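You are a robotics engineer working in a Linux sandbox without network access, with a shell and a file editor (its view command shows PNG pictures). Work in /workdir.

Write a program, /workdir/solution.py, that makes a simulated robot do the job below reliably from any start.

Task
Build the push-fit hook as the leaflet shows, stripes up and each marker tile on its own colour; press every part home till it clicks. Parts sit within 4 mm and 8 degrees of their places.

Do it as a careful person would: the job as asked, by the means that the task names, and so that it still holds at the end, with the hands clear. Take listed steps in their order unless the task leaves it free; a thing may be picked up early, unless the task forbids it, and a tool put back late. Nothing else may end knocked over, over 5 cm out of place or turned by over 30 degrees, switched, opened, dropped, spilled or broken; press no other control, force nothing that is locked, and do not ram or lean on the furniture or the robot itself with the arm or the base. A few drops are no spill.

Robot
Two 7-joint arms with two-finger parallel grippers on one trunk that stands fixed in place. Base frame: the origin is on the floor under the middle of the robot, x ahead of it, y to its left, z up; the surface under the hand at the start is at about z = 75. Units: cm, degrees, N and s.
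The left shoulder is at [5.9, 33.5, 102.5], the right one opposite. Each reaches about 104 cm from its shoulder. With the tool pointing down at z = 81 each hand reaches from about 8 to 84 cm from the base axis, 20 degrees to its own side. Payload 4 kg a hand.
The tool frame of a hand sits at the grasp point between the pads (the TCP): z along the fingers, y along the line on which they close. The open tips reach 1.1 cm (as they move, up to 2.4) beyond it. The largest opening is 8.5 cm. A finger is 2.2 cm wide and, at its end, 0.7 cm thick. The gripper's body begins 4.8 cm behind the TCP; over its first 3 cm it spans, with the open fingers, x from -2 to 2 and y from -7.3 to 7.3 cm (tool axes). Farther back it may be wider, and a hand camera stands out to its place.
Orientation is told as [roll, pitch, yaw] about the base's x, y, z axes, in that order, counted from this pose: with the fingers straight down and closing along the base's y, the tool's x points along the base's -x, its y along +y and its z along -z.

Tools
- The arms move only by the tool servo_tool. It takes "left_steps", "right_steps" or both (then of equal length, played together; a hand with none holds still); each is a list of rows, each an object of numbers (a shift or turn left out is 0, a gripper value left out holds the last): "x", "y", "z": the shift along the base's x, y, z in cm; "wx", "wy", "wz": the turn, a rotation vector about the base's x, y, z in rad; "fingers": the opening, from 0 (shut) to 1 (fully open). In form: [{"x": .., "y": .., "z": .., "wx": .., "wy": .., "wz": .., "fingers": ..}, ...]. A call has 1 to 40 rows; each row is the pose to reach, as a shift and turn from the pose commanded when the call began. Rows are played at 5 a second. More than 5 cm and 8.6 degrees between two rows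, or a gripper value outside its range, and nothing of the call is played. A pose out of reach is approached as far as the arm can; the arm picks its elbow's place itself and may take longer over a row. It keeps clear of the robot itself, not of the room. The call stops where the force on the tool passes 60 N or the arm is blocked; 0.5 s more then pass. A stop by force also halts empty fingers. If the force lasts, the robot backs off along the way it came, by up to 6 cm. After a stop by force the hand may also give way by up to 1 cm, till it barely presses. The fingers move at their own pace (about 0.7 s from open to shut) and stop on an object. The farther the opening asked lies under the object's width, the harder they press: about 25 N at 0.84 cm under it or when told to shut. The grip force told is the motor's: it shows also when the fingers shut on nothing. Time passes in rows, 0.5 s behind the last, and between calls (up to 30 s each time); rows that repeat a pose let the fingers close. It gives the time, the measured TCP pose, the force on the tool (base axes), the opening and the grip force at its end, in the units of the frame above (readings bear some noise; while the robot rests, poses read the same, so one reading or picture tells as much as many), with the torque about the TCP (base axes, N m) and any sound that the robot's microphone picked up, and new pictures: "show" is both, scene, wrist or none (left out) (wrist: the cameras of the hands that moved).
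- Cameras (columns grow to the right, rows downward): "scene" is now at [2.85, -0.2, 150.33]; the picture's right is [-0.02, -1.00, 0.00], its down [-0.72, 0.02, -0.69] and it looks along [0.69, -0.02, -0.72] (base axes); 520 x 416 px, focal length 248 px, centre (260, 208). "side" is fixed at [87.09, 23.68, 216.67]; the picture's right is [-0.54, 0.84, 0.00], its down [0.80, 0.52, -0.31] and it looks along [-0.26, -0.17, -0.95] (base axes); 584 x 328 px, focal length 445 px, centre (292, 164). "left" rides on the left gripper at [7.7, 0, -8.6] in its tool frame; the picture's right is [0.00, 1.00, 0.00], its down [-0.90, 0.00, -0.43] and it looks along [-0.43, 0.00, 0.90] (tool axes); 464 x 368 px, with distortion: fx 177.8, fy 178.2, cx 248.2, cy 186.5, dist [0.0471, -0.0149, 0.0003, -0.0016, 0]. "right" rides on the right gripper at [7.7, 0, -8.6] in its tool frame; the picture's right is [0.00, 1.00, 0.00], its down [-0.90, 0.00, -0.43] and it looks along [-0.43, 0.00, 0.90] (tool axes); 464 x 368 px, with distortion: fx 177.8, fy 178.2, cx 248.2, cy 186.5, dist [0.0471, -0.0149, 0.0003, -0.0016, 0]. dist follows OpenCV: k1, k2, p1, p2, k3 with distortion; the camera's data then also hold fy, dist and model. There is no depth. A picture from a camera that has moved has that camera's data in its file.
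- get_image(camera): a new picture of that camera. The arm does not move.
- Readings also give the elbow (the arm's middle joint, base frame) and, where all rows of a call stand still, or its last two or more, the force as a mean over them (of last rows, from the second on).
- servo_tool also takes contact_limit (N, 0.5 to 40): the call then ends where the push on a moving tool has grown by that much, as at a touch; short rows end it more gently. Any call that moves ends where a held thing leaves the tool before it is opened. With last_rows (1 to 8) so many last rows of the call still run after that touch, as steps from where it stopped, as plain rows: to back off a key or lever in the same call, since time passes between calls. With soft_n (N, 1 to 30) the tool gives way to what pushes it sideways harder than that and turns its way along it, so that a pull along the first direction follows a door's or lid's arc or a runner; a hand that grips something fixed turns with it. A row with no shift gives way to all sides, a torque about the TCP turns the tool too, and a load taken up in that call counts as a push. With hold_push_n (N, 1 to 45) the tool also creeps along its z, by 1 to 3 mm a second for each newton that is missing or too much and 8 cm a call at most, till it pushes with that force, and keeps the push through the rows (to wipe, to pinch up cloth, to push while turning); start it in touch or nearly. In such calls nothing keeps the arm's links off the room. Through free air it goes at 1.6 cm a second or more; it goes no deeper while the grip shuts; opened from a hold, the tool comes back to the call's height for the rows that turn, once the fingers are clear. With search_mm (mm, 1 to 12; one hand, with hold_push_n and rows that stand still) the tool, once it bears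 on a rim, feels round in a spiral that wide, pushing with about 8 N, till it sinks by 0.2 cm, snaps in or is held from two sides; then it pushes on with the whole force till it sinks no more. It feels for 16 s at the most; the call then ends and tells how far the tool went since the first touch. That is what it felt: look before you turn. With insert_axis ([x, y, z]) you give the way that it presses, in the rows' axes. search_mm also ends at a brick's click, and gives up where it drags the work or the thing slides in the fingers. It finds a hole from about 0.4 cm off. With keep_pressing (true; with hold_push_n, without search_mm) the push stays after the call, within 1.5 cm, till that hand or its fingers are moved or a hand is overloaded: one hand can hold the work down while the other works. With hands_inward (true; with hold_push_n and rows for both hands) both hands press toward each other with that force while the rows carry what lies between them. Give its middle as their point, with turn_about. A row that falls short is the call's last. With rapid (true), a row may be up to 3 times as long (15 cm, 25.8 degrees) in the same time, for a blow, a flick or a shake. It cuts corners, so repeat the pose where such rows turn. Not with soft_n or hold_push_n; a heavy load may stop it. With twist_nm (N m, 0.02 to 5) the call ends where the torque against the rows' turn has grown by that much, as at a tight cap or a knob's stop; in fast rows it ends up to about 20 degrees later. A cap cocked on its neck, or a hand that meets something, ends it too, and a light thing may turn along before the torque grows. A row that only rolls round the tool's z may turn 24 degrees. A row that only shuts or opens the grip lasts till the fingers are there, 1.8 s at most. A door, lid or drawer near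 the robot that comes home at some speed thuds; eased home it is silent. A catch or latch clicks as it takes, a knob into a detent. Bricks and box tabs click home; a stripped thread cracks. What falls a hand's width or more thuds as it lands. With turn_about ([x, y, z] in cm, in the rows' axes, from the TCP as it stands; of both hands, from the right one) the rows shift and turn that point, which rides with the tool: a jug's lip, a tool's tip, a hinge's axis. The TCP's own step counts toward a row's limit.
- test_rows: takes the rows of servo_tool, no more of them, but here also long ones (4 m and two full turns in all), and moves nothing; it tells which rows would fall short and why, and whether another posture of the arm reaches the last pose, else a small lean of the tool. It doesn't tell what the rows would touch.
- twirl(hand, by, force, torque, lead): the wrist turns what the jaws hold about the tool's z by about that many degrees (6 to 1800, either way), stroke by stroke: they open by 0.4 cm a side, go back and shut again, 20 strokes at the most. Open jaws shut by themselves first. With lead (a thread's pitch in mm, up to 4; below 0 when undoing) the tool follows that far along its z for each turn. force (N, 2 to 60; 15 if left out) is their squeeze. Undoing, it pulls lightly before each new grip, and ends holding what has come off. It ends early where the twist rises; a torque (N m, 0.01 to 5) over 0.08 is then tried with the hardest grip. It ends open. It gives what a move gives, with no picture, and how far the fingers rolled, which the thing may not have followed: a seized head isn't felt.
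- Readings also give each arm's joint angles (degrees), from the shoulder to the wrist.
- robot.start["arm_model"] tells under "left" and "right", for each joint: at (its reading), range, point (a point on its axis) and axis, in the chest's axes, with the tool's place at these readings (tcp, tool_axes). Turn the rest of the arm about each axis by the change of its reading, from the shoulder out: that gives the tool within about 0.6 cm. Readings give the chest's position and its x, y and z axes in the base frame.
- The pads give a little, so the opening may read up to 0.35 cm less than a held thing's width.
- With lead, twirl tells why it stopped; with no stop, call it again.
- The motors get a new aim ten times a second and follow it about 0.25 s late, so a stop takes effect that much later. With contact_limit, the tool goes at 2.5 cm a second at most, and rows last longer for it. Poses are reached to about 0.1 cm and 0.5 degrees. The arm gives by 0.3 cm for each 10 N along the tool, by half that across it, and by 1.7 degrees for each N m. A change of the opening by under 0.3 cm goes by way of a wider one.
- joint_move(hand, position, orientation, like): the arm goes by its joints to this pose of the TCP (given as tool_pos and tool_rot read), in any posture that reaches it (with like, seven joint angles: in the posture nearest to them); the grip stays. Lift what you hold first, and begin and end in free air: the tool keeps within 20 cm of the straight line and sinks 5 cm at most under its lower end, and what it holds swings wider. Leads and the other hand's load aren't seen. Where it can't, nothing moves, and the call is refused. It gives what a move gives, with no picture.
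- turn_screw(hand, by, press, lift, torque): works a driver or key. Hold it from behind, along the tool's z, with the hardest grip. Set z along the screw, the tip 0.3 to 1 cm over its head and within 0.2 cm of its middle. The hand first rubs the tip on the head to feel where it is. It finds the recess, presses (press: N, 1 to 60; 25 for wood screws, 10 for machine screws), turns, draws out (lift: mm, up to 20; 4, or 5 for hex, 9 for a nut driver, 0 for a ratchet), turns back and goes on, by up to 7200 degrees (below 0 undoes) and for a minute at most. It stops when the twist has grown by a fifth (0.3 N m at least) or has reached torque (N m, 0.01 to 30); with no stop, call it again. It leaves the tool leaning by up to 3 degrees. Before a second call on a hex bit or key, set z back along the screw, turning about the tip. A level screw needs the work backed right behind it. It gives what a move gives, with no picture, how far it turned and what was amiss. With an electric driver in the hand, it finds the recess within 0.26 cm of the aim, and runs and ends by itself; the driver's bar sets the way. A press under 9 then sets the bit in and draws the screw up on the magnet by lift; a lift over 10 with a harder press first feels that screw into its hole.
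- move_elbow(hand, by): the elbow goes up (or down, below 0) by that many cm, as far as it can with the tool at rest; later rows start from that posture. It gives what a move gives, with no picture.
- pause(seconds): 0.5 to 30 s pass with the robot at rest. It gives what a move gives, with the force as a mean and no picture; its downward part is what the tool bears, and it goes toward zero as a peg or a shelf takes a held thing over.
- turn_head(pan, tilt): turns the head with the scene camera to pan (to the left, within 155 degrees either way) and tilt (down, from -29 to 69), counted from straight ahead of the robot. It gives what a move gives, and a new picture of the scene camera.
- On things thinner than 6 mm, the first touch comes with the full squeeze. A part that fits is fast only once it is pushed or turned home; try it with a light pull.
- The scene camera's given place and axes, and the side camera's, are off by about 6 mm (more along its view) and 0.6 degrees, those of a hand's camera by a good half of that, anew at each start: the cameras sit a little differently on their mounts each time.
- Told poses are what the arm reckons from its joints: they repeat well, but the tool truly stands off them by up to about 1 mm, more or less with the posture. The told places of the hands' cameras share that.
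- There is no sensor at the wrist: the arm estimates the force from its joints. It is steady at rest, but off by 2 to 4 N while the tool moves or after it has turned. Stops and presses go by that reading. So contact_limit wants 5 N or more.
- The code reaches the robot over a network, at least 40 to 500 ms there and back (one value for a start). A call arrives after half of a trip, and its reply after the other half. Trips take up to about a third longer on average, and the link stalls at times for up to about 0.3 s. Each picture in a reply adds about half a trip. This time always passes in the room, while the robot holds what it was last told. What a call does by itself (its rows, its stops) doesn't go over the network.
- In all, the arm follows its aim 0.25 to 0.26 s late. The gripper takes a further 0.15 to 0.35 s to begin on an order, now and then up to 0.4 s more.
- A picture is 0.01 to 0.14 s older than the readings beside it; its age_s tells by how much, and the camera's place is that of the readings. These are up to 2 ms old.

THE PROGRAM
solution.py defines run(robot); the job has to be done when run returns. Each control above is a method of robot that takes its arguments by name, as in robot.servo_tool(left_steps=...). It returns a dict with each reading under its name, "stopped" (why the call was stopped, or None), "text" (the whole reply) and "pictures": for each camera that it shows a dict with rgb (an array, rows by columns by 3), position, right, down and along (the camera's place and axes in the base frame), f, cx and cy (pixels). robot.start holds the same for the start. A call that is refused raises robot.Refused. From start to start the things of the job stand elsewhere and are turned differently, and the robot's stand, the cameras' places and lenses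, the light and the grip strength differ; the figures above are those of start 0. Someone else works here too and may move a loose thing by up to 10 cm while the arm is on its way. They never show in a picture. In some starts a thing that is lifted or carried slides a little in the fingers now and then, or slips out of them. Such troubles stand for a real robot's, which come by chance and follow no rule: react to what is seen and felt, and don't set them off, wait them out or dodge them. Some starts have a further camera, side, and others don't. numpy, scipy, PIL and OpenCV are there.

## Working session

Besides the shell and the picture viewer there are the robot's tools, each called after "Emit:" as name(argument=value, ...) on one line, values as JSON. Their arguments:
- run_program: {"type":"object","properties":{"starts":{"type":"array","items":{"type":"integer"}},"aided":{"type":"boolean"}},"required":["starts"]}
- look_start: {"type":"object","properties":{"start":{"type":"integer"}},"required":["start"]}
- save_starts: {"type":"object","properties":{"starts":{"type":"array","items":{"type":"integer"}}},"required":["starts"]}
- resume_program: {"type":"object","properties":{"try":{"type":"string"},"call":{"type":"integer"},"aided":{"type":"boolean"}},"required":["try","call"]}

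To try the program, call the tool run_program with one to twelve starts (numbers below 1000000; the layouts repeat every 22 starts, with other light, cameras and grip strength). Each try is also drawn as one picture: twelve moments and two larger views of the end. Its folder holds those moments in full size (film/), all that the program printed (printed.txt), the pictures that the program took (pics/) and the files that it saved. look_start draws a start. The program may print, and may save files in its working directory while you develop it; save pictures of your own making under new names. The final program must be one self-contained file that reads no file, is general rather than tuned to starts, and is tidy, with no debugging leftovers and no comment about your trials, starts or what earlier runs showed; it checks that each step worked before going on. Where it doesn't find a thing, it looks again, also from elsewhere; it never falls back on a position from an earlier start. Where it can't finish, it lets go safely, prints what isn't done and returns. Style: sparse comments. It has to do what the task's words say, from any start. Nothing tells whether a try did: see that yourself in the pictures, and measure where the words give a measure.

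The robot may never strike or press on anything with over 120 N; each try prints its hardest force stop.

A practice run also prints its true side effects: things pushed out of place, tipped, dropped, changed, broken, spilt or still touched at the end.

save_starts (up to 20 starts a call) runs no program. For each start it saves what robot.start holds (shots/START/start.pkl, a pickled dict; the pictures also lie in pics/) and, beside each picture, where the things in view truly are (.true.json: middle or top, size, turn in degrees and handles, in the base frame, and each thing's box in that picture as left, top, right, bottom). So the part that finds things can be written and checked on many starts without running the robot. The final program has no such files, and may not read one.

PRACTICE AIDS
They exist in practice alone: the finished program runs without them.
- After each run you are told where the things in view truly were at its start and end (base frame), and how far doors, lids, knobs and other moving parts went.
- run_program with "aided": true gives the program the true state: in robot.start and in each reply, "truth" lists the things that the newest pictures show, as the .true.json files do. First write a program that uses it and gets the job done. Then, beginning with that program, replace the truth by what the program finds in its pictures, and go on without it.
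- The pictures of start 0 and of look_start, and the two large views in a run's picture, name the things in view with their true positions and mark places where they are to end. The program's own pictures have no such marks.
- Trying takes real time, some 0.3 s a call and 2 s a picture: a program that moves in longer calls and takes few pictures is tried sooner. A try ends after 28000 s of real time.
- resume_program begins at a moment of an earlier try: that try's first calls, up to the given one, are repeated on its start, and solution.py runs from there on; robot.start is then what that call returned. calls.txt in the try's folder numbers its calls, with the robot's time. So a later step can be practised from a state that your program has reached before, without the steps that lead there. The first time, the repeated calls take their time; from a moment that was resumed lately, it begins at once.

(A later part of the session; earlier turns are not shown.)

```bash
cd /workdir && ls . src dev runs && cat src/a_geom.py src/b_kit.py
```

```text
.:
dev
pics
runs
shots
solution.py
src
start0
tmp

dev:
arm0.py
base0.py
mont.py
t1.py
t2.py
t3.py
t4.py
t5.py
util.py

runs:
003_start0
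004_start0
005_start0
006_start15
006_start3
007_start1
007_start11
007_start12
007_start14
007_start17
007_start21
007_start4
007_start5
007_start9

src:
a_geom.py
b_kit.py
c_view.py
d_find.py
"""Builds the push-fit hook flat on the table: one hand holds the work, the other slides each part home."""
import itertools

import cv2
import numpy as np
from scipy import ndimage
from scipy.spatial.transform import Rotation

TABLE = 75.0
HANDS = ("left", "right")
SIDE = {"left": 1, "right": -1}
OTHER = {"left": "right", "right": "left"}
X, Y, Z = np.eye(3)


class Stuck(Exception):
    """The job cannot go on."""


# ---------------------------------------------------------------- poses (4 x 4, cm and degrees)

def shift(x=0.0, y=0.0, z=0.0):
    T = np.eye(4)
    T[:3, 3] = x, y, z
    return T


def spin(rotvec):
    T = np.eye(4)
    T[:3, :3] = cv2.Rodrigues(np.array(rotvec, float))[0]
    return T


def turn(axis, degrees):
    return spin(axis * np.radians(degrees))


def inv(T):
    return np.linalg.inv(T)


def apply(T, points):
    return points @ T[:3, :3].T + T[:3, 3]


def unit(v):
    return v / np.maximum(np.linalg.norm(v, axis=-1, keepdims=True), 1e-9)


def wrap(degrees):
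    return (degrees + 180) % 360 - 180


def heading(T):
    return np.degrees(np.arctan2(-T[0, 1], T[1, 1]))


def rotvec_between(A, B):
    return Rotation.from_matrix(B[:3, :3] @ A[:3, :3].T).as_rotvec()


def apart(A, B):
    return np.linalg.norm(A[:3, 3] - B[:3, 3]), np.degrees(np.linalg.norm(rotvec_between(A, B)))


def flat_pose(x, y, z, yaw):
    return shift(x, y, z) @ turn(Z, yaw)


TOOL_DOWN = turn(Y, 180)


def hand_pose(position, yaw=0.0, pitch=0.0):
    return flat_pose(*position, yaw) @ turn(Y, pitch) @ TOOL_DOWN


# ---------------------------------------------------------------- the kit and the leaflet's hook

HALF = 1.4
PLUG = 2.0
TRAY_FLOOR = 0.4
HUES = {"red": (-3, 13), "orange": (23, 10), "yellow": (47, 11), "green": (138, 24),
        "teal": (184, 15), "blue": (221, 16), "purple": (262, 20)}
COLOURS = list(HUES) + ["white", "grey", "black", "slate", "print", "any"]


class Shape:
    """A rigid body as convex solids, coloured surface samples and edge samples."""

    def __init__(self):
        self.solids = []
        self.skin = np.zeros((0, 8))    # point, normal, area, colour
        self.edges = np.zeros((0, 14))  # point, tangent, two face normals, bevel, weight as a crease

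    def add_edge(self, a, b, n1, n2, bevel=0.0, crease=1.0):
        n = int(np.ceil(np.linalg.norm(b - a) / 0.3))
        points = a + np.outer((np.arange(n) + 1) / (n + 1), b - a)
        rest = np.tile(np.r_[unit(b - a), n1, n2, bevel, crease], (n, 1))
        self.edges = np.vstack([self.edges, np.c_[points, rest]])

    def add_face(self, corner, u, v, normal, colour, pitch, planes):
        nu, nv = (int(np.ceil(np.linalg.norm(w) / pitch)) for w in (u, v))
        i, j = np.mgrid[:nu, :nv].reshape(2, -1) + 0.5
        points = corner + np.outer(i / nu, u) + np.outer(j / nv, v)
        points = points[outside(planes, points) < 1e-6]
        rest = np.r_[normal, np.linalg.norm(np.cross(u, v)) / (nu * nv), COLOURS.index(colour)]
        self.skin = np.vstack([self.skin, np.c_[points, np.tile(rest, (len(points), 1))]])

    def prism(self, outline, z0, z1, colour, bevel=0.04, pitch=0.2):
        foot = np.c_[outline, np.full(len(outline), z0)]
        sides = np.roll(foot, -1, 0) - foot
        normals, up = unit(np.cross(sides, Z)), Z * (z1 - z0)
        planes = np.vstack([np.c_[normals, -(normals * foot).sum(1)], [0, 0, 1, -z1], [0, 0, -1, z0]])
        self.solids.append((planes, np.vstack([foot, foot + up])))
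        for i, (a, side, n) in enumerate(zip(foot, sides, normals)):
            self.add_face(a, side, up, n, colour, pitch, planes)
            self.add_edge(a, a + side, n, -Z, bevel, 0.4)
            self.add_edge(a + up, a + up + side, n, Z, bevel, 0.4)
            self.add_edge(a, a + up, n, normals[i - 1], bevel, 0.3 * (len(foot) == 4))
        size = np.ptp(foot, axis=0)
        self.add_face(foot.min(0), X * size, Y * size, -Z, colour, pitch, planes)
        self.add_face(foot.min(0) + up, X * size, Y * size, Z, colour, pitch, planes)
        return self

    def decal(self, outline, T, colour):
        """Paints a convex outline, given in the xy plane of T, on the surface."""
        corners, normal = apply(T, np.c_[outline, np.zeros(len(outline))]), T[:3, 2]
        inside = (abs((self.skin[:, :3] - corners[0]) @ normal) < 0.1) & (self.skin[:, 3:6] @ normal > 0.9)
        for a, b in zip(corners, np.roll(corners, -1, 0)):
            inside &= (self.skin[:, :3] - a) @ np.cross(normal, b - a) > 0
            self.add_edge(a, b, normal, normal, 0.0, 0.4 if colour == "any" else 1.0)
        self.skin[inside, 7] = COLOURS.index(colour)
        return self

    def attach(self, other, T):
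        def moved(rows, vectors):
            turned = [rows[:, 3 * k:3 * k + 3] @ T[:3, :3].T for k in range(1, vectors + 1)]
            return np.hstack([apply(T, rows[:, :3]), *turned, rows[:, 3 * vectors + 3:]])
        self.solids += other.solids_at(T)
        self.skin = np.vstack([self.skin, moved(other.skin, 1)])
        self.edges = np.vstack([self.edges, moved(other.edges, 3)])
        return self

    def solids_at(self, T):
        back = inv(T)
        return [(planes @ back, apply(T, corners)) for planes, corners in self.solids]

    @property
    def corners(self):
        return np.vstack([corners for _, corners in self.solids])

    @property
    def middle(self):
        return (self.corners.min(0) + self.corners.max(0)) / 2


def outside(planes, points):
    """How far the points lie outside a convex solid; negative within it."""
    return (points @ planes[:, :3].T + planes[:, 3]).max(-1)


def block(T, low, high):
    planes = np.r_[np.c_[np.eye(3), -np.array(high)], np.c_[-np.eye(3), low]]
    return planes @ inv(T), apply(T, np.array(list(itertools.product(*zip(low, high))), float))


def rectangle(x0, x1, y0=-HALF, y1=HALF):
    return np.array([[x0, y0], [x1, y0], [x1, y1], [x0, y1]], float)


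def square(half):
    return rectangle(-half, half, -half, half)


def circle(x, radius, n=16):
    a = np.arange(n) * 2 * np.pi / n
    return np.c_[x + radius * np.cos(a), radius * np.sin(a)]


# A bar's frame lies on its axis at the root of the plug, x along the plug and z up.
def bar(length, colour, bevel=0.04):
    shape = Shape().prism(rectangle(-length, 0), -HALF, HALF, colour, bevel)
    shape.prism(rectangle(0, PLUG, -1.1, 1.1), -1.1, 1.1, "grey", 0.15)
    return shape.decal(circle(0.9, 0.28, 8), shift(z=1.15), "any")


def with_socket(shape, seat):
    return shape.decal(square(1.14), seat @ turn(Y, -90), "any")


def with_boss(shape, x, colour):
    shape.prism(circle(x, 0.91), HALF, 2 * HALF, colour)
    return shape.decal(circle(x, 0.47, 12), shift(z=2 * HALF), "any")


def tube(length, colour):
    shape = bar(length, "white").decal(rectangle(0.2 - length, -0.2, -0.5, 0.5), shift(z=HALF + 0.02), colour)
    return with_socket(shape, shift(-length)), shift(-length)


def tee(colour):
    return with_socket(with_boss(bar(4.6, colour), -1.2, colour), shift(-4.6)), shift(-4.6)


def elbow(colour, boss):
    shape = bar(4.4, colour).prism(rectangle(-4.4, -1.6, HALF, 3.6), -HALF, HALF, colour)
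    seam = (abs(shape.edges[:, 1] - HALF) < 0.01) & (shape.edges[:, 0] < -1.59)
    shape.edges = shape.edges[~seam]
    seat = flat_pose(-3.0, 3.6, 0, -90)
    return with_socket(with_boss(shape, -3.0, colour) if boss else shape, seat), seat


def handle():
    shape = Shape().prism(rectangle(-7.8, 0), -HALF, HALF, "black").prism(rectangle(-10, -7.8), -HALF, HALF, "white")
    for x in np.linspace(-2.9, -7.1, 5):
        shape.decal(rectangle(x - 0.2, x + 0.2, -1.1, 1.1), shift(z=HALF + 0.02), "grey")
    return with_socket(with_socket(shape, turn(Z, 180)), shift(-10)), shift(-10)


# A tile's frame lies in the middle of its plate, with the peg along -z.
def tile(colour):
    shape = Shape().prism(square(HALF), -0.6, 0.6, colour, 0.08).prism(circle(0, 0.4, 12), -1.8, -0.6, "grey")
    return shape.decal(square(1.09), shift(z=0.61), "any").decal(square(0.825), shift(z=0.61), "print")


CHAIN = {"black handle": handle(), "orange tube": tube(9.5, "orange"), "red tee": tee("red"),
         "purple tube": tube(7.5, "purple"), "green elbow": elbow("green", True), "teal tube": tube(5.5, "teal"),
         "blue tee": tee("blue"), "black elbow": elbow("black", False), "yellow tube": tube(4.0, "yellow"),
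         "orange tip": (bar(3.0, "orange", 0.35), shift())}
# Each tile's host, its boss there, and its marker as the leaflet shows it from above.
TILES = {"blue tile": ("blue tee", -1.2, "0011 0100 1110 0111"),
         "green tile": ("green elbow", -3.0, "0010 0101 1011 1011"),
         "red tile": ("red tee", -1.2, "0011 1100 0100 1111")}
HANDLE, CAP = "black handle", "grey cap"


def lay_out_kit():
    """Shapes and places in the hook's frame, in the leaflet's order."""
    shapes, places, seat = {}, {}, shift()
    for name, (shape, onward) in CHAIN.items():
        shapes[name], places[name], seat = shape, seat, seat @ onward
    shapes[CAP], places[CAP] = bar(1.8, "grey", 0.35), turn(Z, 180)
    for name, (host, x, _) in TILES.items():
        shapes[name] = tile(name.split()[0])
        places[name] = shift(*apply(places[host], np.array([x, 0, 2 * HALF + 0.6])))
    return shapes, places


SHAPES, PLACES = lay_out_kit()
TRAY = Shape().prism(rectangle(-12, 12, -10.5, 10.5), 0, 1.3, "slate", 0.1, 1.0)
```

```bash
cd /workdir && cat src/c_view.py
```

```text
# ---------------------------------------------------------------- pictures and pose fitting

LENS = np.array([7.7, 0.0, -8.6])


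def finger_reach(width):
    return 2.43 - 5.7 * (1 - np.sqrt(1 - ((width / 2 - 0.55) / 5.7) ** 2))


def hand_solids(T, width):
    """Fingers, linkages, palm, body, side box, camera and wrist of a hand."""
    w, tip = width / 2, finger_reach(width)
    solids = []
    for S in (T, T @ turn(Z, 180)):
        link = S @ shift(0, 1.27, -8.3) @ turn(X, -np.degrees(np.arcsin((w - 0.55) / 5.7)) - 12)
        solids += [block(S, (-1.1, w, tip - 1.0), (1.1, w + 0.8, tip)),
                   block(S, (-1.1, w, tip - 3.9), (1.1, w + 1.35, tip - 1.0)),
                   block(link, (-1.95, -0.7, 0), (1.95, 0.7, 6.3)),
                   block(S, (-1.4, w + 0.6, tip - 6.5), (1.4, w + 2.9, tip - 3.9)),
                   block(S, (-1.4, 3.0, -9.3), (1.4, 6.2 + w / 4, tip - 6.5))]
    return solids + [block(T, (-3.0, -3.8, -9.6), (3.0, 3.8, -6.6)),
                     block(T, (-3.8, -3.8, -20.0), (3.8, 3.8, -9.6)),
                     block(T, (-5.6, -2.2, -12.0), (-3.0, 2.2, -7.8)),
                     block(T @ shift(*LENS) @ turn(Y, -25.5), (-4.5, -1.6, -2.6), (1.4, 1.6, -0.2)),
                     block(T, (3.5, -4.6, -17.0), (8.3, 4.6, -13.5))]


def ramp(x, zero, one):
    return np.clip((x - zero) / (one - zero), 0, 1)


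def sample(image, uv, border=cv2.BORDER_REPLICATE):
    maps = uv.astype(np.float32).reshape(-1, uv.shape[-2], 2)
    if not maps.size:
        return np.zeros(uv.shape[:-1] + image.shape[2:], np.float32)
    return cv2.remap(image, maps, None, cv2.INTER_LINEAR, borderMode=border).reshape(uv.shape[:-1] + image.shape[2:])


class View:
    """A hand camera's picture. The mount correction is shared by all pictures of that camera."""

    def __init__(self, picture, mount, hands):
        self.told = shift(*picture["position"])
        self.told[:3, :3] = np.c_[picture["right"], picture["down"], picture["along"]]
        self.mount, self.hands = mount, hands
        self.focal = np.array([picture["f"], picture.get("fy", picture["f"])])
        self.centre = np.array([picture["cx"], picture["cy"]])
        self.dist = np.array(picture.get("dist", np.zeros(5)), float)
        rgb = cv2.GaussianBlur(np.asarray(picture["rgb"], np.float32), (0, 0), 0.6)
        self.size = np.array(rgb.shape[1::-1])
        self.rgb = rgb / self.table_colour(rgb)
        self.likeness_cache = None

    @staticmethod
    def table_colour(rgb):
        pixels = rgb[:rgb.shape[0] * 2 // 3:3, ::3].reshape(-1, 3)
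        level = pixels.min(1)
        return np.median(pixels[level > 0.8 * np.percentile(level, 93)], axis=0) + 1e-3

    @property
    def pose(self):
        return self.told @ self.mount

    @property
    def likeness(self):
        """For each of COLOURS, how much each pixel looks like it, from 0 to 1."""
        if self.likeness_cache is None:
            hue, saturation, value = cv2.split(cv2.cvtColor(self.rgb, cv2.COLOR_RGB2HSV))
            smooth = cv2.GaussianBlur(self.rgb, (0, 0), 1.0)
            bluish = (smooth[..., 2] - smooth[..., 0]) / (smooth[..., 2] + 0.03)
            vivid = ramp(saturation, 0.17, 0.32) * ramp(saturation * value, 0.05, 0.11)
            maps = {name: vivid * ramp(abs(wrap(hue - middle)), 1.4 * width, 0.8 * width)
                    for name, (middle, width) in HUES.items()}
            maps["blue"] *= ramp(saturation + 0.5 * value, 0.6, 0.7)
            plain = ramp(saturation * value, 0.3, 0.18)
            maps["white"] = plain * ramp(value, 0.35, 0.55) * ramp(bluish, 0.2, 0.1)
            maps["grey"] = plain * ramp(value, 0.16, 0.26) * ramp(value, 0.95, 0.75) * ramp(abs(bluish - 0.12), 0.16, 0.09)
            maps["black"] = ramp(saturation * value, 0.13, 0.08) * ramp(value + np.maximum(bluish, 0.1), 0.62, 0.48)
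            maps["slate"] = plain * ramp(value, 0.15, 0.25) * ramp(bluish, 0.16, 0.25)
            maps["print"] = plain
            maps["any"] = np.full_like(value, 0.5)
            self.likeness_cache = np.stack([maps[name] for name in COLOURS]).astype(np.float32)
        return self.likeness_cache

    def project(self, points):
        """Pixel positions; points behind the camera or far outside the picture go off it."""
        local = apply(inv(self.pose), points)
        depth = np.maximum(local[..., 2], 1e-3)
        x, y = np.clip(local[..., 0] / depth, -1.6, 1.6), np.clip(local[..., 1] / depth, -1.3, 1.3)
        k1, k2, p1, p2, k3 = self.dist
        r2 = x * x + y * y
        radial = 1 + r2 * (k1 + r2 * (k2 + r2 * k3))
        bent = np.stack([x * radial + 2 * p1 * x * y + p2 * (r2 + 2 * x * x),
                         y * radial + 2 * p2 * x * y + p1 * (r2 + 2 * y * y)], -1)
        return bent * self.focal + self.centre

    def rays(self, uv):
        K = np.array([[self.focal[0], 0, self.centre[0]], [0, self.focal[1], self.centre[1]], [0, 0, 1]])
        flat = cv2.undistortPoints(uv.reshape(-1, 1, 2).astype(float), K, self.dist)[:, 0]
        return unit(np.c_[flat, np.ones(len(flat))]) @ self.pose[:3, :3].T

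    def open_pixels(self, others=()):
        """1 where neither a hand nor one of the other solids is in the way."""
        v, u = np.mgrid[1:self.size[1]:3, 1:self.size[0]:3]
        seen = self.sees(self.pose[:3, 3] + 90 * self.rays(np.dstack([u, v])), others=others)
        return cv2.resize(seen.reshape(u.shape).astype(np.float32), tuple(map(int, self.size)))

    def sees(self, points, own=(), others=()):
        uv = self.project(points)
        seen = ((uv > 3) & (uv < self.size - 4)).all(-1)
        eye = self.pose[:3, 3]
        rays = unit(points - eye)
        for solids, margin in ((own, -0.03), (others, 0.1), (self.hands, 0.2)):
            for planes, corners in solids:
                middle = corners.mean(0) - eye
                radius = np.linalg.norm(corners[0] - eye - middle) + 0.4
                near = np.flatnonzero(seen & (middle @ middle - (rays @ middle) ** 2 < radius ** 2))
                if len(near):
                    seen[near] = ~crosses(planes, margin, points[near], eye + rays[near])
        return seen


def crosses(planes, margin, starts, ends):
    """Whether each segment passes through a convex solid grown by the margin."""
    a, b = (p @ planes[:, :3].T + planes[:, 3] - margin for p in (starts, ends))
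    t = a / np.where(abs(a - b) < 1e-9, 1e-9, a - b)
    enters, leaves = np.where(a > 0, t, 0).max(1), np.where(b > 0, t, 1).min(1)
    return ~((a > 0) & (b > 0)).any(1) & (enters < leaves)


def visible_edges(view, shape, T, others):
    """Points, tangents and weights, in the shape's frame, of the edges that a view shows."""
    points, tangents, n1, n2 = (shape.edges[:, k:k + 3] for k in (0, 3, 6, 9))
    bevel, crease = shape.edges[:, 12:13], shape.edges[:, 13]
    to_eye = unit(apply(inv(T), view.pose[:3, 3]) - points)
    facing = np.sort(np.c_[(n1 * to_eye).sum(1), (n2 * to_eye).sum(1)], axis=1)
    outline = facing[:, 0] < 0
    weights = np.where(outline, 1.0, crease * ramp(facing[:, 0], 0.1, 0.3)) * (facing[:, 1] > 0)
    # Contact shadows blur the edges that lie on the ground.
    weights *= 0.3 + 0.7 * ramp(apply(T, points)[:, 2] - TABLE, 0.5, 1.0)
    across = unit(np.cross(tangents, to_eye))
    across *= np.sign((across * (n1 + n2)).sum(1, keepdims=True))
    inset = (n1 + n2) / (1 + (n1 * n2).sum(1, keepdims=True))
    rounded = points + bevel * (np.where(outline[:, None], across, unit(n1 + n2)) - inset)
    keep = np.flatnonzero(weights > 0)
    keep = keep[view.sees(apply(T, points[keep]), shape.solids_at(T), others)]
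    return rounded[keep], tangents[keep], weights[keep]


def edge_offsets(view, points, tangents, span):
    """Pixels from each edge point to the picture's edge, that edge's clarity, and pixels per cm of motion."""
    uv = view.project(points)
    jacobian = np.stack([(view.project(points + 0.01 * axis) - uv) / 0.01 for axis in (X, Y, Z)], -1)
    along = unit(np.einsum("nij,nj->ni", jacobian, tangents))
    normal = along[:, ::-1] * [1, -1]
    steps = np.arange(-span - 1, span + 1.01, 0.5)
    line = uv[:, None] + steps[:, None] * normal[:, None]
    profile = sum(sample(view.rgb, line + k * along[:, None]) for k in (-1, 0, 1)) / 3
    slope = np.linalg.norm(profile[:, 2:] - profile[:, :-2], axis=-1)
    before, here, after, steps = slope[:, :-2], slope[:, 1:-1], slope[:, 2:], steps[2:-2]
    merit = (here >= before) * (here > after) * here / (here + 0.08) * np.exp(-(steps / span) ** 2)
    best = np.arange(len(points)), merit.argmax(1)
    bend = np.minimum(before[best] - 2 * here[best] + after[best], -1e-6)
    offsets = steps[best[1]] + np.clip(0.25 * (before[best] - after[best]) / bend, -0.25, 0.25)
    clarity = ramp(here[best], 0.012, 0.05) * (merit[best] > 0)
    return offsets, clarity, np.einsum("ni,nij->nj", normal, jacobian)


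def freedom(shifts, turns, frame=np.eye(4)):
    """A prior's information matrix from the play (cm, degrees) along and about a frame's axes."""
    axes = np.kron(np.eye(2), frame[:3, :3])
    return axes @ np.diag(np.r_[shifts, np.radians(turns)] ** -2.0) @ axes.T


RESTING = freedom((1, 1, 0.002), (0.02, 0.02, 20))
LOOSE = freedom((1, 1, 0.5), (20, 20, 20))


def fit(bodies, views, spans=(4, 3, 2, 2, 1.5), calibrate=False):
    """Draws bodies (shape, pose, prior, occluders) onto the pictures' edges; gives their poses and edge support.

    With calibrate, the mount that the views share is corrected too.
    """
    poses = [body[1] for body in bodies]
    n = 6 * len(bodies) + 6
    prior, moved = np.zeros((n, n)), np.zeros(n)
    for i, body in enumerate(bodies):
        prior[6 * i:6 * i + 6, 6 * i:6 * i + 6] = body[2]
    prior[-6:, -6:] = freedom((0.4, 0.4, 0.6), (0.4, 0.4, 0.4))
    edges = {}
    for step, span in enumerate(spans):
        H, g = prior.copy(), -prior @ moved
        found, expected = np.zeros(len(bodies)), np.full(len(bodies), 3.0)
        for (i, (shape, _, _, others)), view in itertools.product(enumerate(bodies), views):
            T, camera = poses[i], view.pose
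            if step % 3 == 0:
                edges[i, view] = visible_edges(view, shape, T, others)
            points, tangents, weights = edges[i, view]
            if not len(points):
                continue
            points = apply(T, points)
            offsets, clarity, pull = edge_offsets(view, points, tangents @ T[:3, :3].T, span)
            J = np.zeros((len(points), n))
            J[:, 6 * i:6 * i + 6] = np.c_[pull, np.cross(points - apply(T, shape.middle), pull)]
            if calibrate:
                J[:, -6:] = -np.c_[pull @ camera[:3, :3], np.cross(points - camera[:3, 3], pull) @ camera[:3, :3]]
            w = weights * clarity / (1 + (offsets / (0.35 * span)) ** 2) ** 2
            H += J.T @ (J * w[:, None])
            g += J.T @ (w * offsets)
            found[i] += (weights * clarity * np.exp(-(offsets / 1.1) ** 2)).sum()
            expected[i] += weights.sum()
        change = np.linalg.solve(H, g)
        moved += change
        for i, (shape, *_) in enumerate(bodies):
            middle, twist = apply(poses[i], shape.middle), change[6 * i:6 * i + 6]
            poses[i] = shift(*middle + twist[:3]) @ spin(twist[3:]) @ shift(*-middle) @ poses[i]
        if calibrate:
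            views[0].mount[:] = views[0].mount @ shift(*change[-6:-3]) @ spin(change[-3:])
    return poses, found / expected


def facing_skin(view, shape, T, stride):
    """Points, pixel areas and colours of the surface samples that the shape turns to a view."""
    skin, eye = shape.skin[::stride], apply(inv(T), view.pose[:3, 3])
    skin = skin[((eye - skin[:, :3]) * skin[:, 3:6]).sum(1) > 0]
    for planes, _ in shape.solids:
        skin = skin[~crosses(planes, -0.03, skin[:, :3], eye[None])]
    to_eye = eye - skin[:, :3]
    areas = stride * skin[:, 6] * (unit(to_eye) * skin[:, 3:6]).sum(1) * view.focal.prod() / (to_eye ** 2).sum(1)
    return apply(T, skin[:, :3]), areas, skin[:, 7].astype(int)


def look_up(maps, colours, uv):
    u, v = (np.clip(np.rint(uv[..., k]), 0, maps.shape[2 - k] - 1).astype(int) for k in (0, 1))
    return maps[colours, v, u]
```

```bash
cd /workdir && cat src/d_find.py; cat dev/util.py dev/t3.py
```

```text
# ---------------------------------------------------------------- finding things

CELL = 0.5
GRID = np.stack(np.meshgrid(np.arange(22, 100, CELL), np.arange(-85, 85, CELL), [TABLE], indexing="ij"), -1)[:, :, 0]
LEAFLET_LEAN = 30.4
# What a pixel counts for a pose if it has the expected colour, and against it if not.
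EVIDENCE = {"white": (0.15, 0.6), "grey": (0.5, 0.5), "print": (0.3, 1.0), "any": (0.0, 0.0)}


def disc(radius):
    size = 2 * int(radius / CELL) + 1
    return cv2.getStructuringElement(cv2.MORPH_ELLIPSE, (size, size))


def from_above(views, maps, height, others=()):
    """The mean of the views' maps on the table grid, and each view's share in it."""
    points = GRID + height * Z
    total, shares = 0, []
    for view, values in zip(views, maps):
        uv, to_eye = view.project(points), view.pose[:3, 3] - points
        nearness = 1000 * unit(to_eye)[..., 2] ** 2 / (to_eye ** 2).sum(-1)
        shares.append(sample(view.open_pixels(others), uv, cv2.BORDER_CONSTANT) * nearness)
        total = total + shares[-1] * sample(values, uv)
    return total / (sum(shares) + 0.02), np.array(shares)


def colour_maps(views, colour):
    return [view.likeness[COLOURS.index(colour)] for view in views]


def peaks(values, count, spacing):
    values = values.copy()
    for _ in range(count):
        index = np.unravel_index(values.argmax(), values.shape)
        yield index, values[index]
        values[np.linalg.norm(GRID - GRID[index], axis=-1) < spacing] = -np.inf


def bare_table(views):
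    maps = [ramp(view.rgb.min(-1), 0.55, 0.7) * white for view, white in zip(views, colour_maps(views, "white"))]
    return from_above(views, maps, 0.0)[0]


def find_trays(views):
    slate, table = from_above(views, colour_maps(views, "slate"), 0.8)[0], bare_table(views)
    window = np.moveaxis(np.mgrid[-38:39, -38:39, 1:2], 0, -1)[:, :, 0] * CELL
    yaws, scores = range(0, 180, 3), []
    for yaw in yaws:
        beyond = outside(TRAY.solids_at(turn(Z, yaw))[0][0], window)
        inner, ring = beyond < 0, (beyond > 0) & (beyond < 2)
        scores.append(cv2.filter2D(slate - table, -1, inner / inner.sum()) + cv2.filter2D(table, -1, ring / ring.sum()))
    scores = np.array(scores)
    return [flat_pose(*GRID[i, j], yaws[scores[:, i, j].argmax()])
            for (i, j), score in peaks(scores.max(0), 2, 20) if score > 0.8]


def find_leaflet(views):
    """The pose of the middle of the leaflet's foot and its half width, from print seen in stereo."""
    sift, features, points = cv2.SIFT_create(contrastThreshold=0.02), [], []
    for view in views:
        grey = np.clip(view.rgb.mean(-1) * 220, 0, 255).astype(np.uint8)
        keys, codes = sift.detectAndCompute(grey, (view.open_pixels() > 0.9).astype(np.uint8))
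        if len(keys) > 2:
            features.append((view.pose[:3, 3], view.rays(np.array([key.pt for key in keys])), codes))
    for (a, rays_a, codes_a), (b, rays_b, codes_b) in itertools.combinations(features, 2):
        for match, second in cv2.BFMatcher().knnMatch(codes_a, codes_b, 2):
            if match.distance < 0.8 * second.distance:
                ra, rb = rays_a[match.queryIdx], rays_b[match.trainIdx]
                s, t = np.linalg.lstsq(np.c_[ra, -rb], b - a, rcond=None)[0]
                if 10 < s < 80 and ra @ rb < 0.99 and np.linalg.norm(a + s * ra - b - t * rb) < 0.4:
                    points.append(a + s * ra)
    points = np.reshape([p for p in points if TABLE + 3 < p[2] < TABLE + 27], (-1, 3))
    best, found = 14, None
    for yaw in range(-45, 46):
        local = apply(turn(Z, -yaw), points)
        foot = local[:, 0] - (local[:, 2] - TABLE) * np.tan(np.radians(LEAFLET_LEAN))
        agree = abs(foot[local[:, 2] > TABLE + 6, None] - foot) < 0.7
        votes = (agree & (local[:, 2] > TABLE + 6)).sum(1)
        if len(votes) and votes.max() > best:
            best, on_it = votes.max(), agree[votes.argmax()]
            across = local[on_it, 1]
            across = across[abs(across - np.median(across)) < 32]
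            middle = turn(Z, yaw) @ shift(np.median(foot[on_it]), (across.min() + across.max()) / 2, TABLE)
            found = middle, max(22.0, 42 - np.ptp(across) / 2)
    return found


def attitudes(name):
    """The ways in which a part can lie, the upright one first."""
    if name in TILES:
        return [turn(X, angle) for angle in (0, 24, 48, 90, 180)]
    ways = [turn(X, angle) for angle in (0, 90, -90, 180)] + [turn(Y, -90)]
    if any(name == host for host, _, _ in TILES.values()):
        ways += [turn(Y, angle) @ turn(X, 180) for angle in (-30, 30)] + [turn(X, 210)]
    return ways


def resting_pose(shape, attitude, xy, trays=()):
    """The pose with that attitude and its middle above xy, on the table or in a tray."""
    T = shift(*xy[:2]) @ attitude @ shift(*-shape.middle)
    in_tray = any(outside(TRAY.solids_at(tray)[0][0], np.r_[xy[:2], TABLE + 0.6]) < 0 for tray in trays)
    return shift(z=TABLE + TRAY_FLOOR * in_tray - apply(T, shape.corners)[:, 2].min()) @ T


def likely_poses(name, ways, views, around, radius, trays, others):
    """For each attitude, the few poses near a point whose colours match best."""
    shape = SHAPES[name]
    gain, loss = np.array([EVIDENCE.get(c, (1.0, 1.0)) for c in COLOURS], np.float32).T[..., None, None]
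    evidence = [(view.likeness * (gain + loss) - loss) * view.open_pixels(others) for view in views]
    steps = np.arange(-radius, radius + 0.01, 0.3)
    spots = np.array([(around[0] + dx, around[1] + dy, TABLE + 2) for dx in steps for dy in steps])
    centre = np.r_[around[:2], TABLE + 2]
    slides = [view.project(spots) - view.project(centre) for view in views]
    stride, found = len(shape.skin) // 350 | 1, []
    for attitude in ways:
        square_on = name in TILES and abs(attitude[2, 2]) > 0.99
        ranked = []
        for yaw in range(0, 90 if square_on else 360, 10):
            T, scores = resting_pose(shape, turn(Z, yaw) @ attitude, centre, trays), 0
            for view, maps, slide in zip(views, evidence, slides):
                points, areas, colours = facing_skin(view, shape, T, stride)
                scores = scores + look_up(maps, colours, view.project(points) + slide[:, None]) @ areas
            ranked.append((scores.max(), yaw, scores.argmax()))
        for _ in range(1 if square_on else 4):
            score, yaw, spot = max(ranked)
            found.append((score, resting_pose(shape, turn(Z, yaw) @ attitude, spots[spot], trays)))
            ranked = [entry for entry in ranked if abs(wrap(entry[1] - yaw)) > 45]
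    found.sort(key=lambda entry: -entry[0])
    return [T for score, T in found[:10] if score > max(0, 0.4 * found[0][0])]


def colour_match(shape, T, views, others):
    matched, area = 0.0, 15.0
    for view in views:
        points, areas, colours = facing_skin(view, shape, T, len(shape.skin) // 1500 | 1)
        areas = areas * view.sees(points, others=others) * (colours != COLOURS.index("any"))
        areas *= np.where(colours == COLOURS.index("white"), 0.3, 1.0)
        matched += look_up(view.likeness, colours, view.project(points)) @ areas
        area += areas.sum()
    return matched / area


GOOD_FIT = 0.42


def refine(shape, T, views, others, prior=RESTING, spans=(5, 4, 3, 3, 2, 1.5)):
    """The quality, from 0 to 1, and the pose of the best fit near a pose."""
    (T,), (support,) = fit([(shape, T, prior, others)], views, spans)
    return support * colour_match(shape, T, views, others), T


def find_near(name, views, around, radius, trays, others):
    shape, ways, best = SHAPES[name], attitudes(name), (0.0, None)
    for group in ([ways] if name in TILES else [ways[:1], ways[1:]]):
        if best[0] < GOOD_FIT + 0.08:
            for T in likely_poses(name, group, views, around, radius, trays, others):
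                best = max(best, refine(shape, T, views, others), key=lambda entry: entry[0])
    return best


def find_anywhere(name, views, trays, others, view_count=3):
    colour = name.split()[0]
    values, shares = from_above(views, colour_maps(views, colour), 2.0 if name in TILES else 2.9, others)
    blobs = ndimage.gaussian_filter(values, 1.0 / CELL) - ndimage.gaussian_filter(values, 3.0 / CELL)
    if colour not in HUES:
        blobs *= ndimage.binary_fill_holes(cv2.morphologyEx(bare_table(views), cv2.MORPH_CLOSE, disc(3)) > 0.5)
    best = (0.0, None)
    for (i, j), strength in peaks(blobs, 6, 3.0):
        if strength > 0.03 and best[0] < GOOD_FIT + 0.08:
            nearest = [views[k] for k in np.argsort(-shares[:, i, j])[:view_count] if shares[k, i, j] > 0]
            if nearest:
                best = max(best, find_near(name, nearest, GRID[i, j], 3.0, trays, others), key=lambda entry: entry[0])
    return best


def read_marker(name, T, views, others=()):
    """The tile's pose turned by the quarter turns that its marker shows, or None if it is illegible."""
    bits = np.array([[int(bit) for bit in row] for row in TILES[name][2].split()]).ravel()
    cells = np.array([(0.275 * (col - 1.5), 0.275 * (1.5 - row), 0.62) for row in range(4) for col in range(4)])
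    options = [T @ turn(Z, 90 * k) for k in range(4)]
    best = (0.7, None)
    for view in views:
        if unit(view.pose[:3, 3] - T[:3, 3]) @ T[:3, 2] > 0.4 and view.sees(apply(T, cells), others=others).all():
            for option in options:
                seen = sample(view.rgb, view.project(apply(option, cells))).mean(-1)
                match = unit(seen - seen.mean()) @ unit(bits - bits.mean())
                best = max(best, (match, option), key=lambda entry: entry[0])
    return best[1]

import sys,glob,pickle,time
sys.path.insert(0,'/workdir/dev')
from mont import mont
for f in sorted(glob.glob('/workdir/src/*.py')): exec(compile(open(f).read(),f,'exec'))
np.set_printoptions(suppress=True,precision=2,linewidth=200)
TN={n:n.replace('tube','striped tube').replace('tile','marker tile').replace('black handle','tool handle').replace('cap','end cap') for n in SHAPES}
def tpose(n,truth):
    t=truth[TN[n]]
    yaw=t['yaw']+(0 if n==HANDLE else 180 if n=='blue tile' else 90)
    return flat_pose(*t['centre'],yaw)@shift(*-SHAPES[n].middle)
def hpose(r,h):
    T=shift(*r[h+'_tool_pos']); T[:3,:3]=Rotation.from_euler('xyz',r[h+'_tool_rot'],degrees=True).as_matrix(); return T@TOOL_DOWN
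def mkviews(log,mounts=None):
    mounts=mounts or {h:np.eye(4) for h in HANDS}; V=[]
    for l in log:
        r=l['read']
        v=View(l['pic'],mounts[l['cam']],[s for h in HANDS for s in hand_solids(hpose(r,h),r[h+'_gripper_width'])]); v.cam=l['cam']; v.tag=l['tag']; V.append(v)
    return V,mounts
def others(P,n): return [s for m in P if m!=n for s in SHAPES[m].solids_at(P[m])]
def draw(v,items,s=3,crop=None):
    I=cv2.resize(np.clip(v.rgb*200,0,255).astype(np.uint8),None,fx=s,fy=s,interpolation=cv2.INTER_CUBIC)
    for shape,T,o in items:
        p,t,w=visible_edges(v,shape,T,o)
        for (x,y),ww in zip((v.project(apply(T,p))+.5)*s-.5,w): cv2.circle(I,(int(round(x)),int(round(y))),1 if s>2 else 0,(0,255,0) if ww>.5 else (255,0,255),-1)
    if crop is not None:
        c=((v.project(crop[0])+.5)*s).astype(int); r=crop[1]
        I=cv2.getRectSubPix(I,(2*r,2*r),(float(c[0]),float(c[1])))
    return I
from util import *
M={}
for f in sorted(glob.glob('runs/00[67]*/log.pkl'))[int(sys.argv[1])::2]:
    log=pickle.load(open(f,'rb')); V,mounts=mkviews(log); truth=log[-1]['truth']; t0=time.time()
    P={n:tpose(n,truth) for n in SHAPES}
    trays=find_trays(V[:8]); Q={}; q1=[]
    for n in SHAPES:
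        if n.split()[0] in HUES and n not in TILES:
            q,T=find_anywhere(n,V[8:10],trays,others(Q,n),1); q1.append(q)
            if q>GOOD_FIT*.7: Q[n]=T
    for h in HANDS:
        names=[n for n in Q if (Q[n][1,3]>0)==(h=='left')]
        poses,sup=fit([(SHAPES[n],Q[n],RESTING,others(Q,n)) for n in names],[v for v in V[:14] if v.cam==h],np.geomspace(12,1.5,24),True)
        Q.update(zip(names,poses))
    t1=time.time()
    trays=[refine(TRAY,T,V[:14],others(Q,''))[1] for T in trays]
    lf=find_leaflet(V[:8]); t=truth['push-fit hook leaflet']
    print(f[5:16],'q1',np.array(q1),'trays',[np.r_[T[:2,3]-truth[k]['centre'][:2],wrap(2*(heading(T)-truth[k]['yaw']-90))/2] for T in trays for k in ['tube tray' if T[1,3]>0 else 'fittings tray'] if k in truth],'leaf',lf and (apply(inv(lf[0]),np.array(t['centre']))[:2],round(heading(lf[0])-t['yaw']-90),round(lf[1])))
    o=[]
    for n in list(TILES)+[HANDLE,'black elbow',CAP]:
        q,T=find_anywhere(n,V[:14],trays,others(Q,n))
        if T is None: o.append(n+' NONE'); continue
        Q[n]=T; m=''
        if n in TILES:
            U=read_marker(n,T,V[:14]); m='?' if U is None else ''; T=T if U is None else U; Q[n]=T
        o.append('%s q%.2f d%.2f y%.0f%s t%.0f'%(n[:7],q,np.linalg.norm(apply(T,SHAPES[n].middle)-truth[TN[n]]['centre']),wrap(np.degrees(np.arctan2(T[1,0],T[0,0]))-heading(P[n])),m,np.degrees(np.arccos(min(1,T[2,2])))))
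    print('   ',' | '.join(o),'%.0fs %.0fs'%(t1-t0,time.time()-t1))
    pickle.dump((mounts,Q,trays,lf,bare_table(V[:8])),open('tmp/world_%s.pkl'%f.split('start')[1].split('/')[0],'wb'))
```

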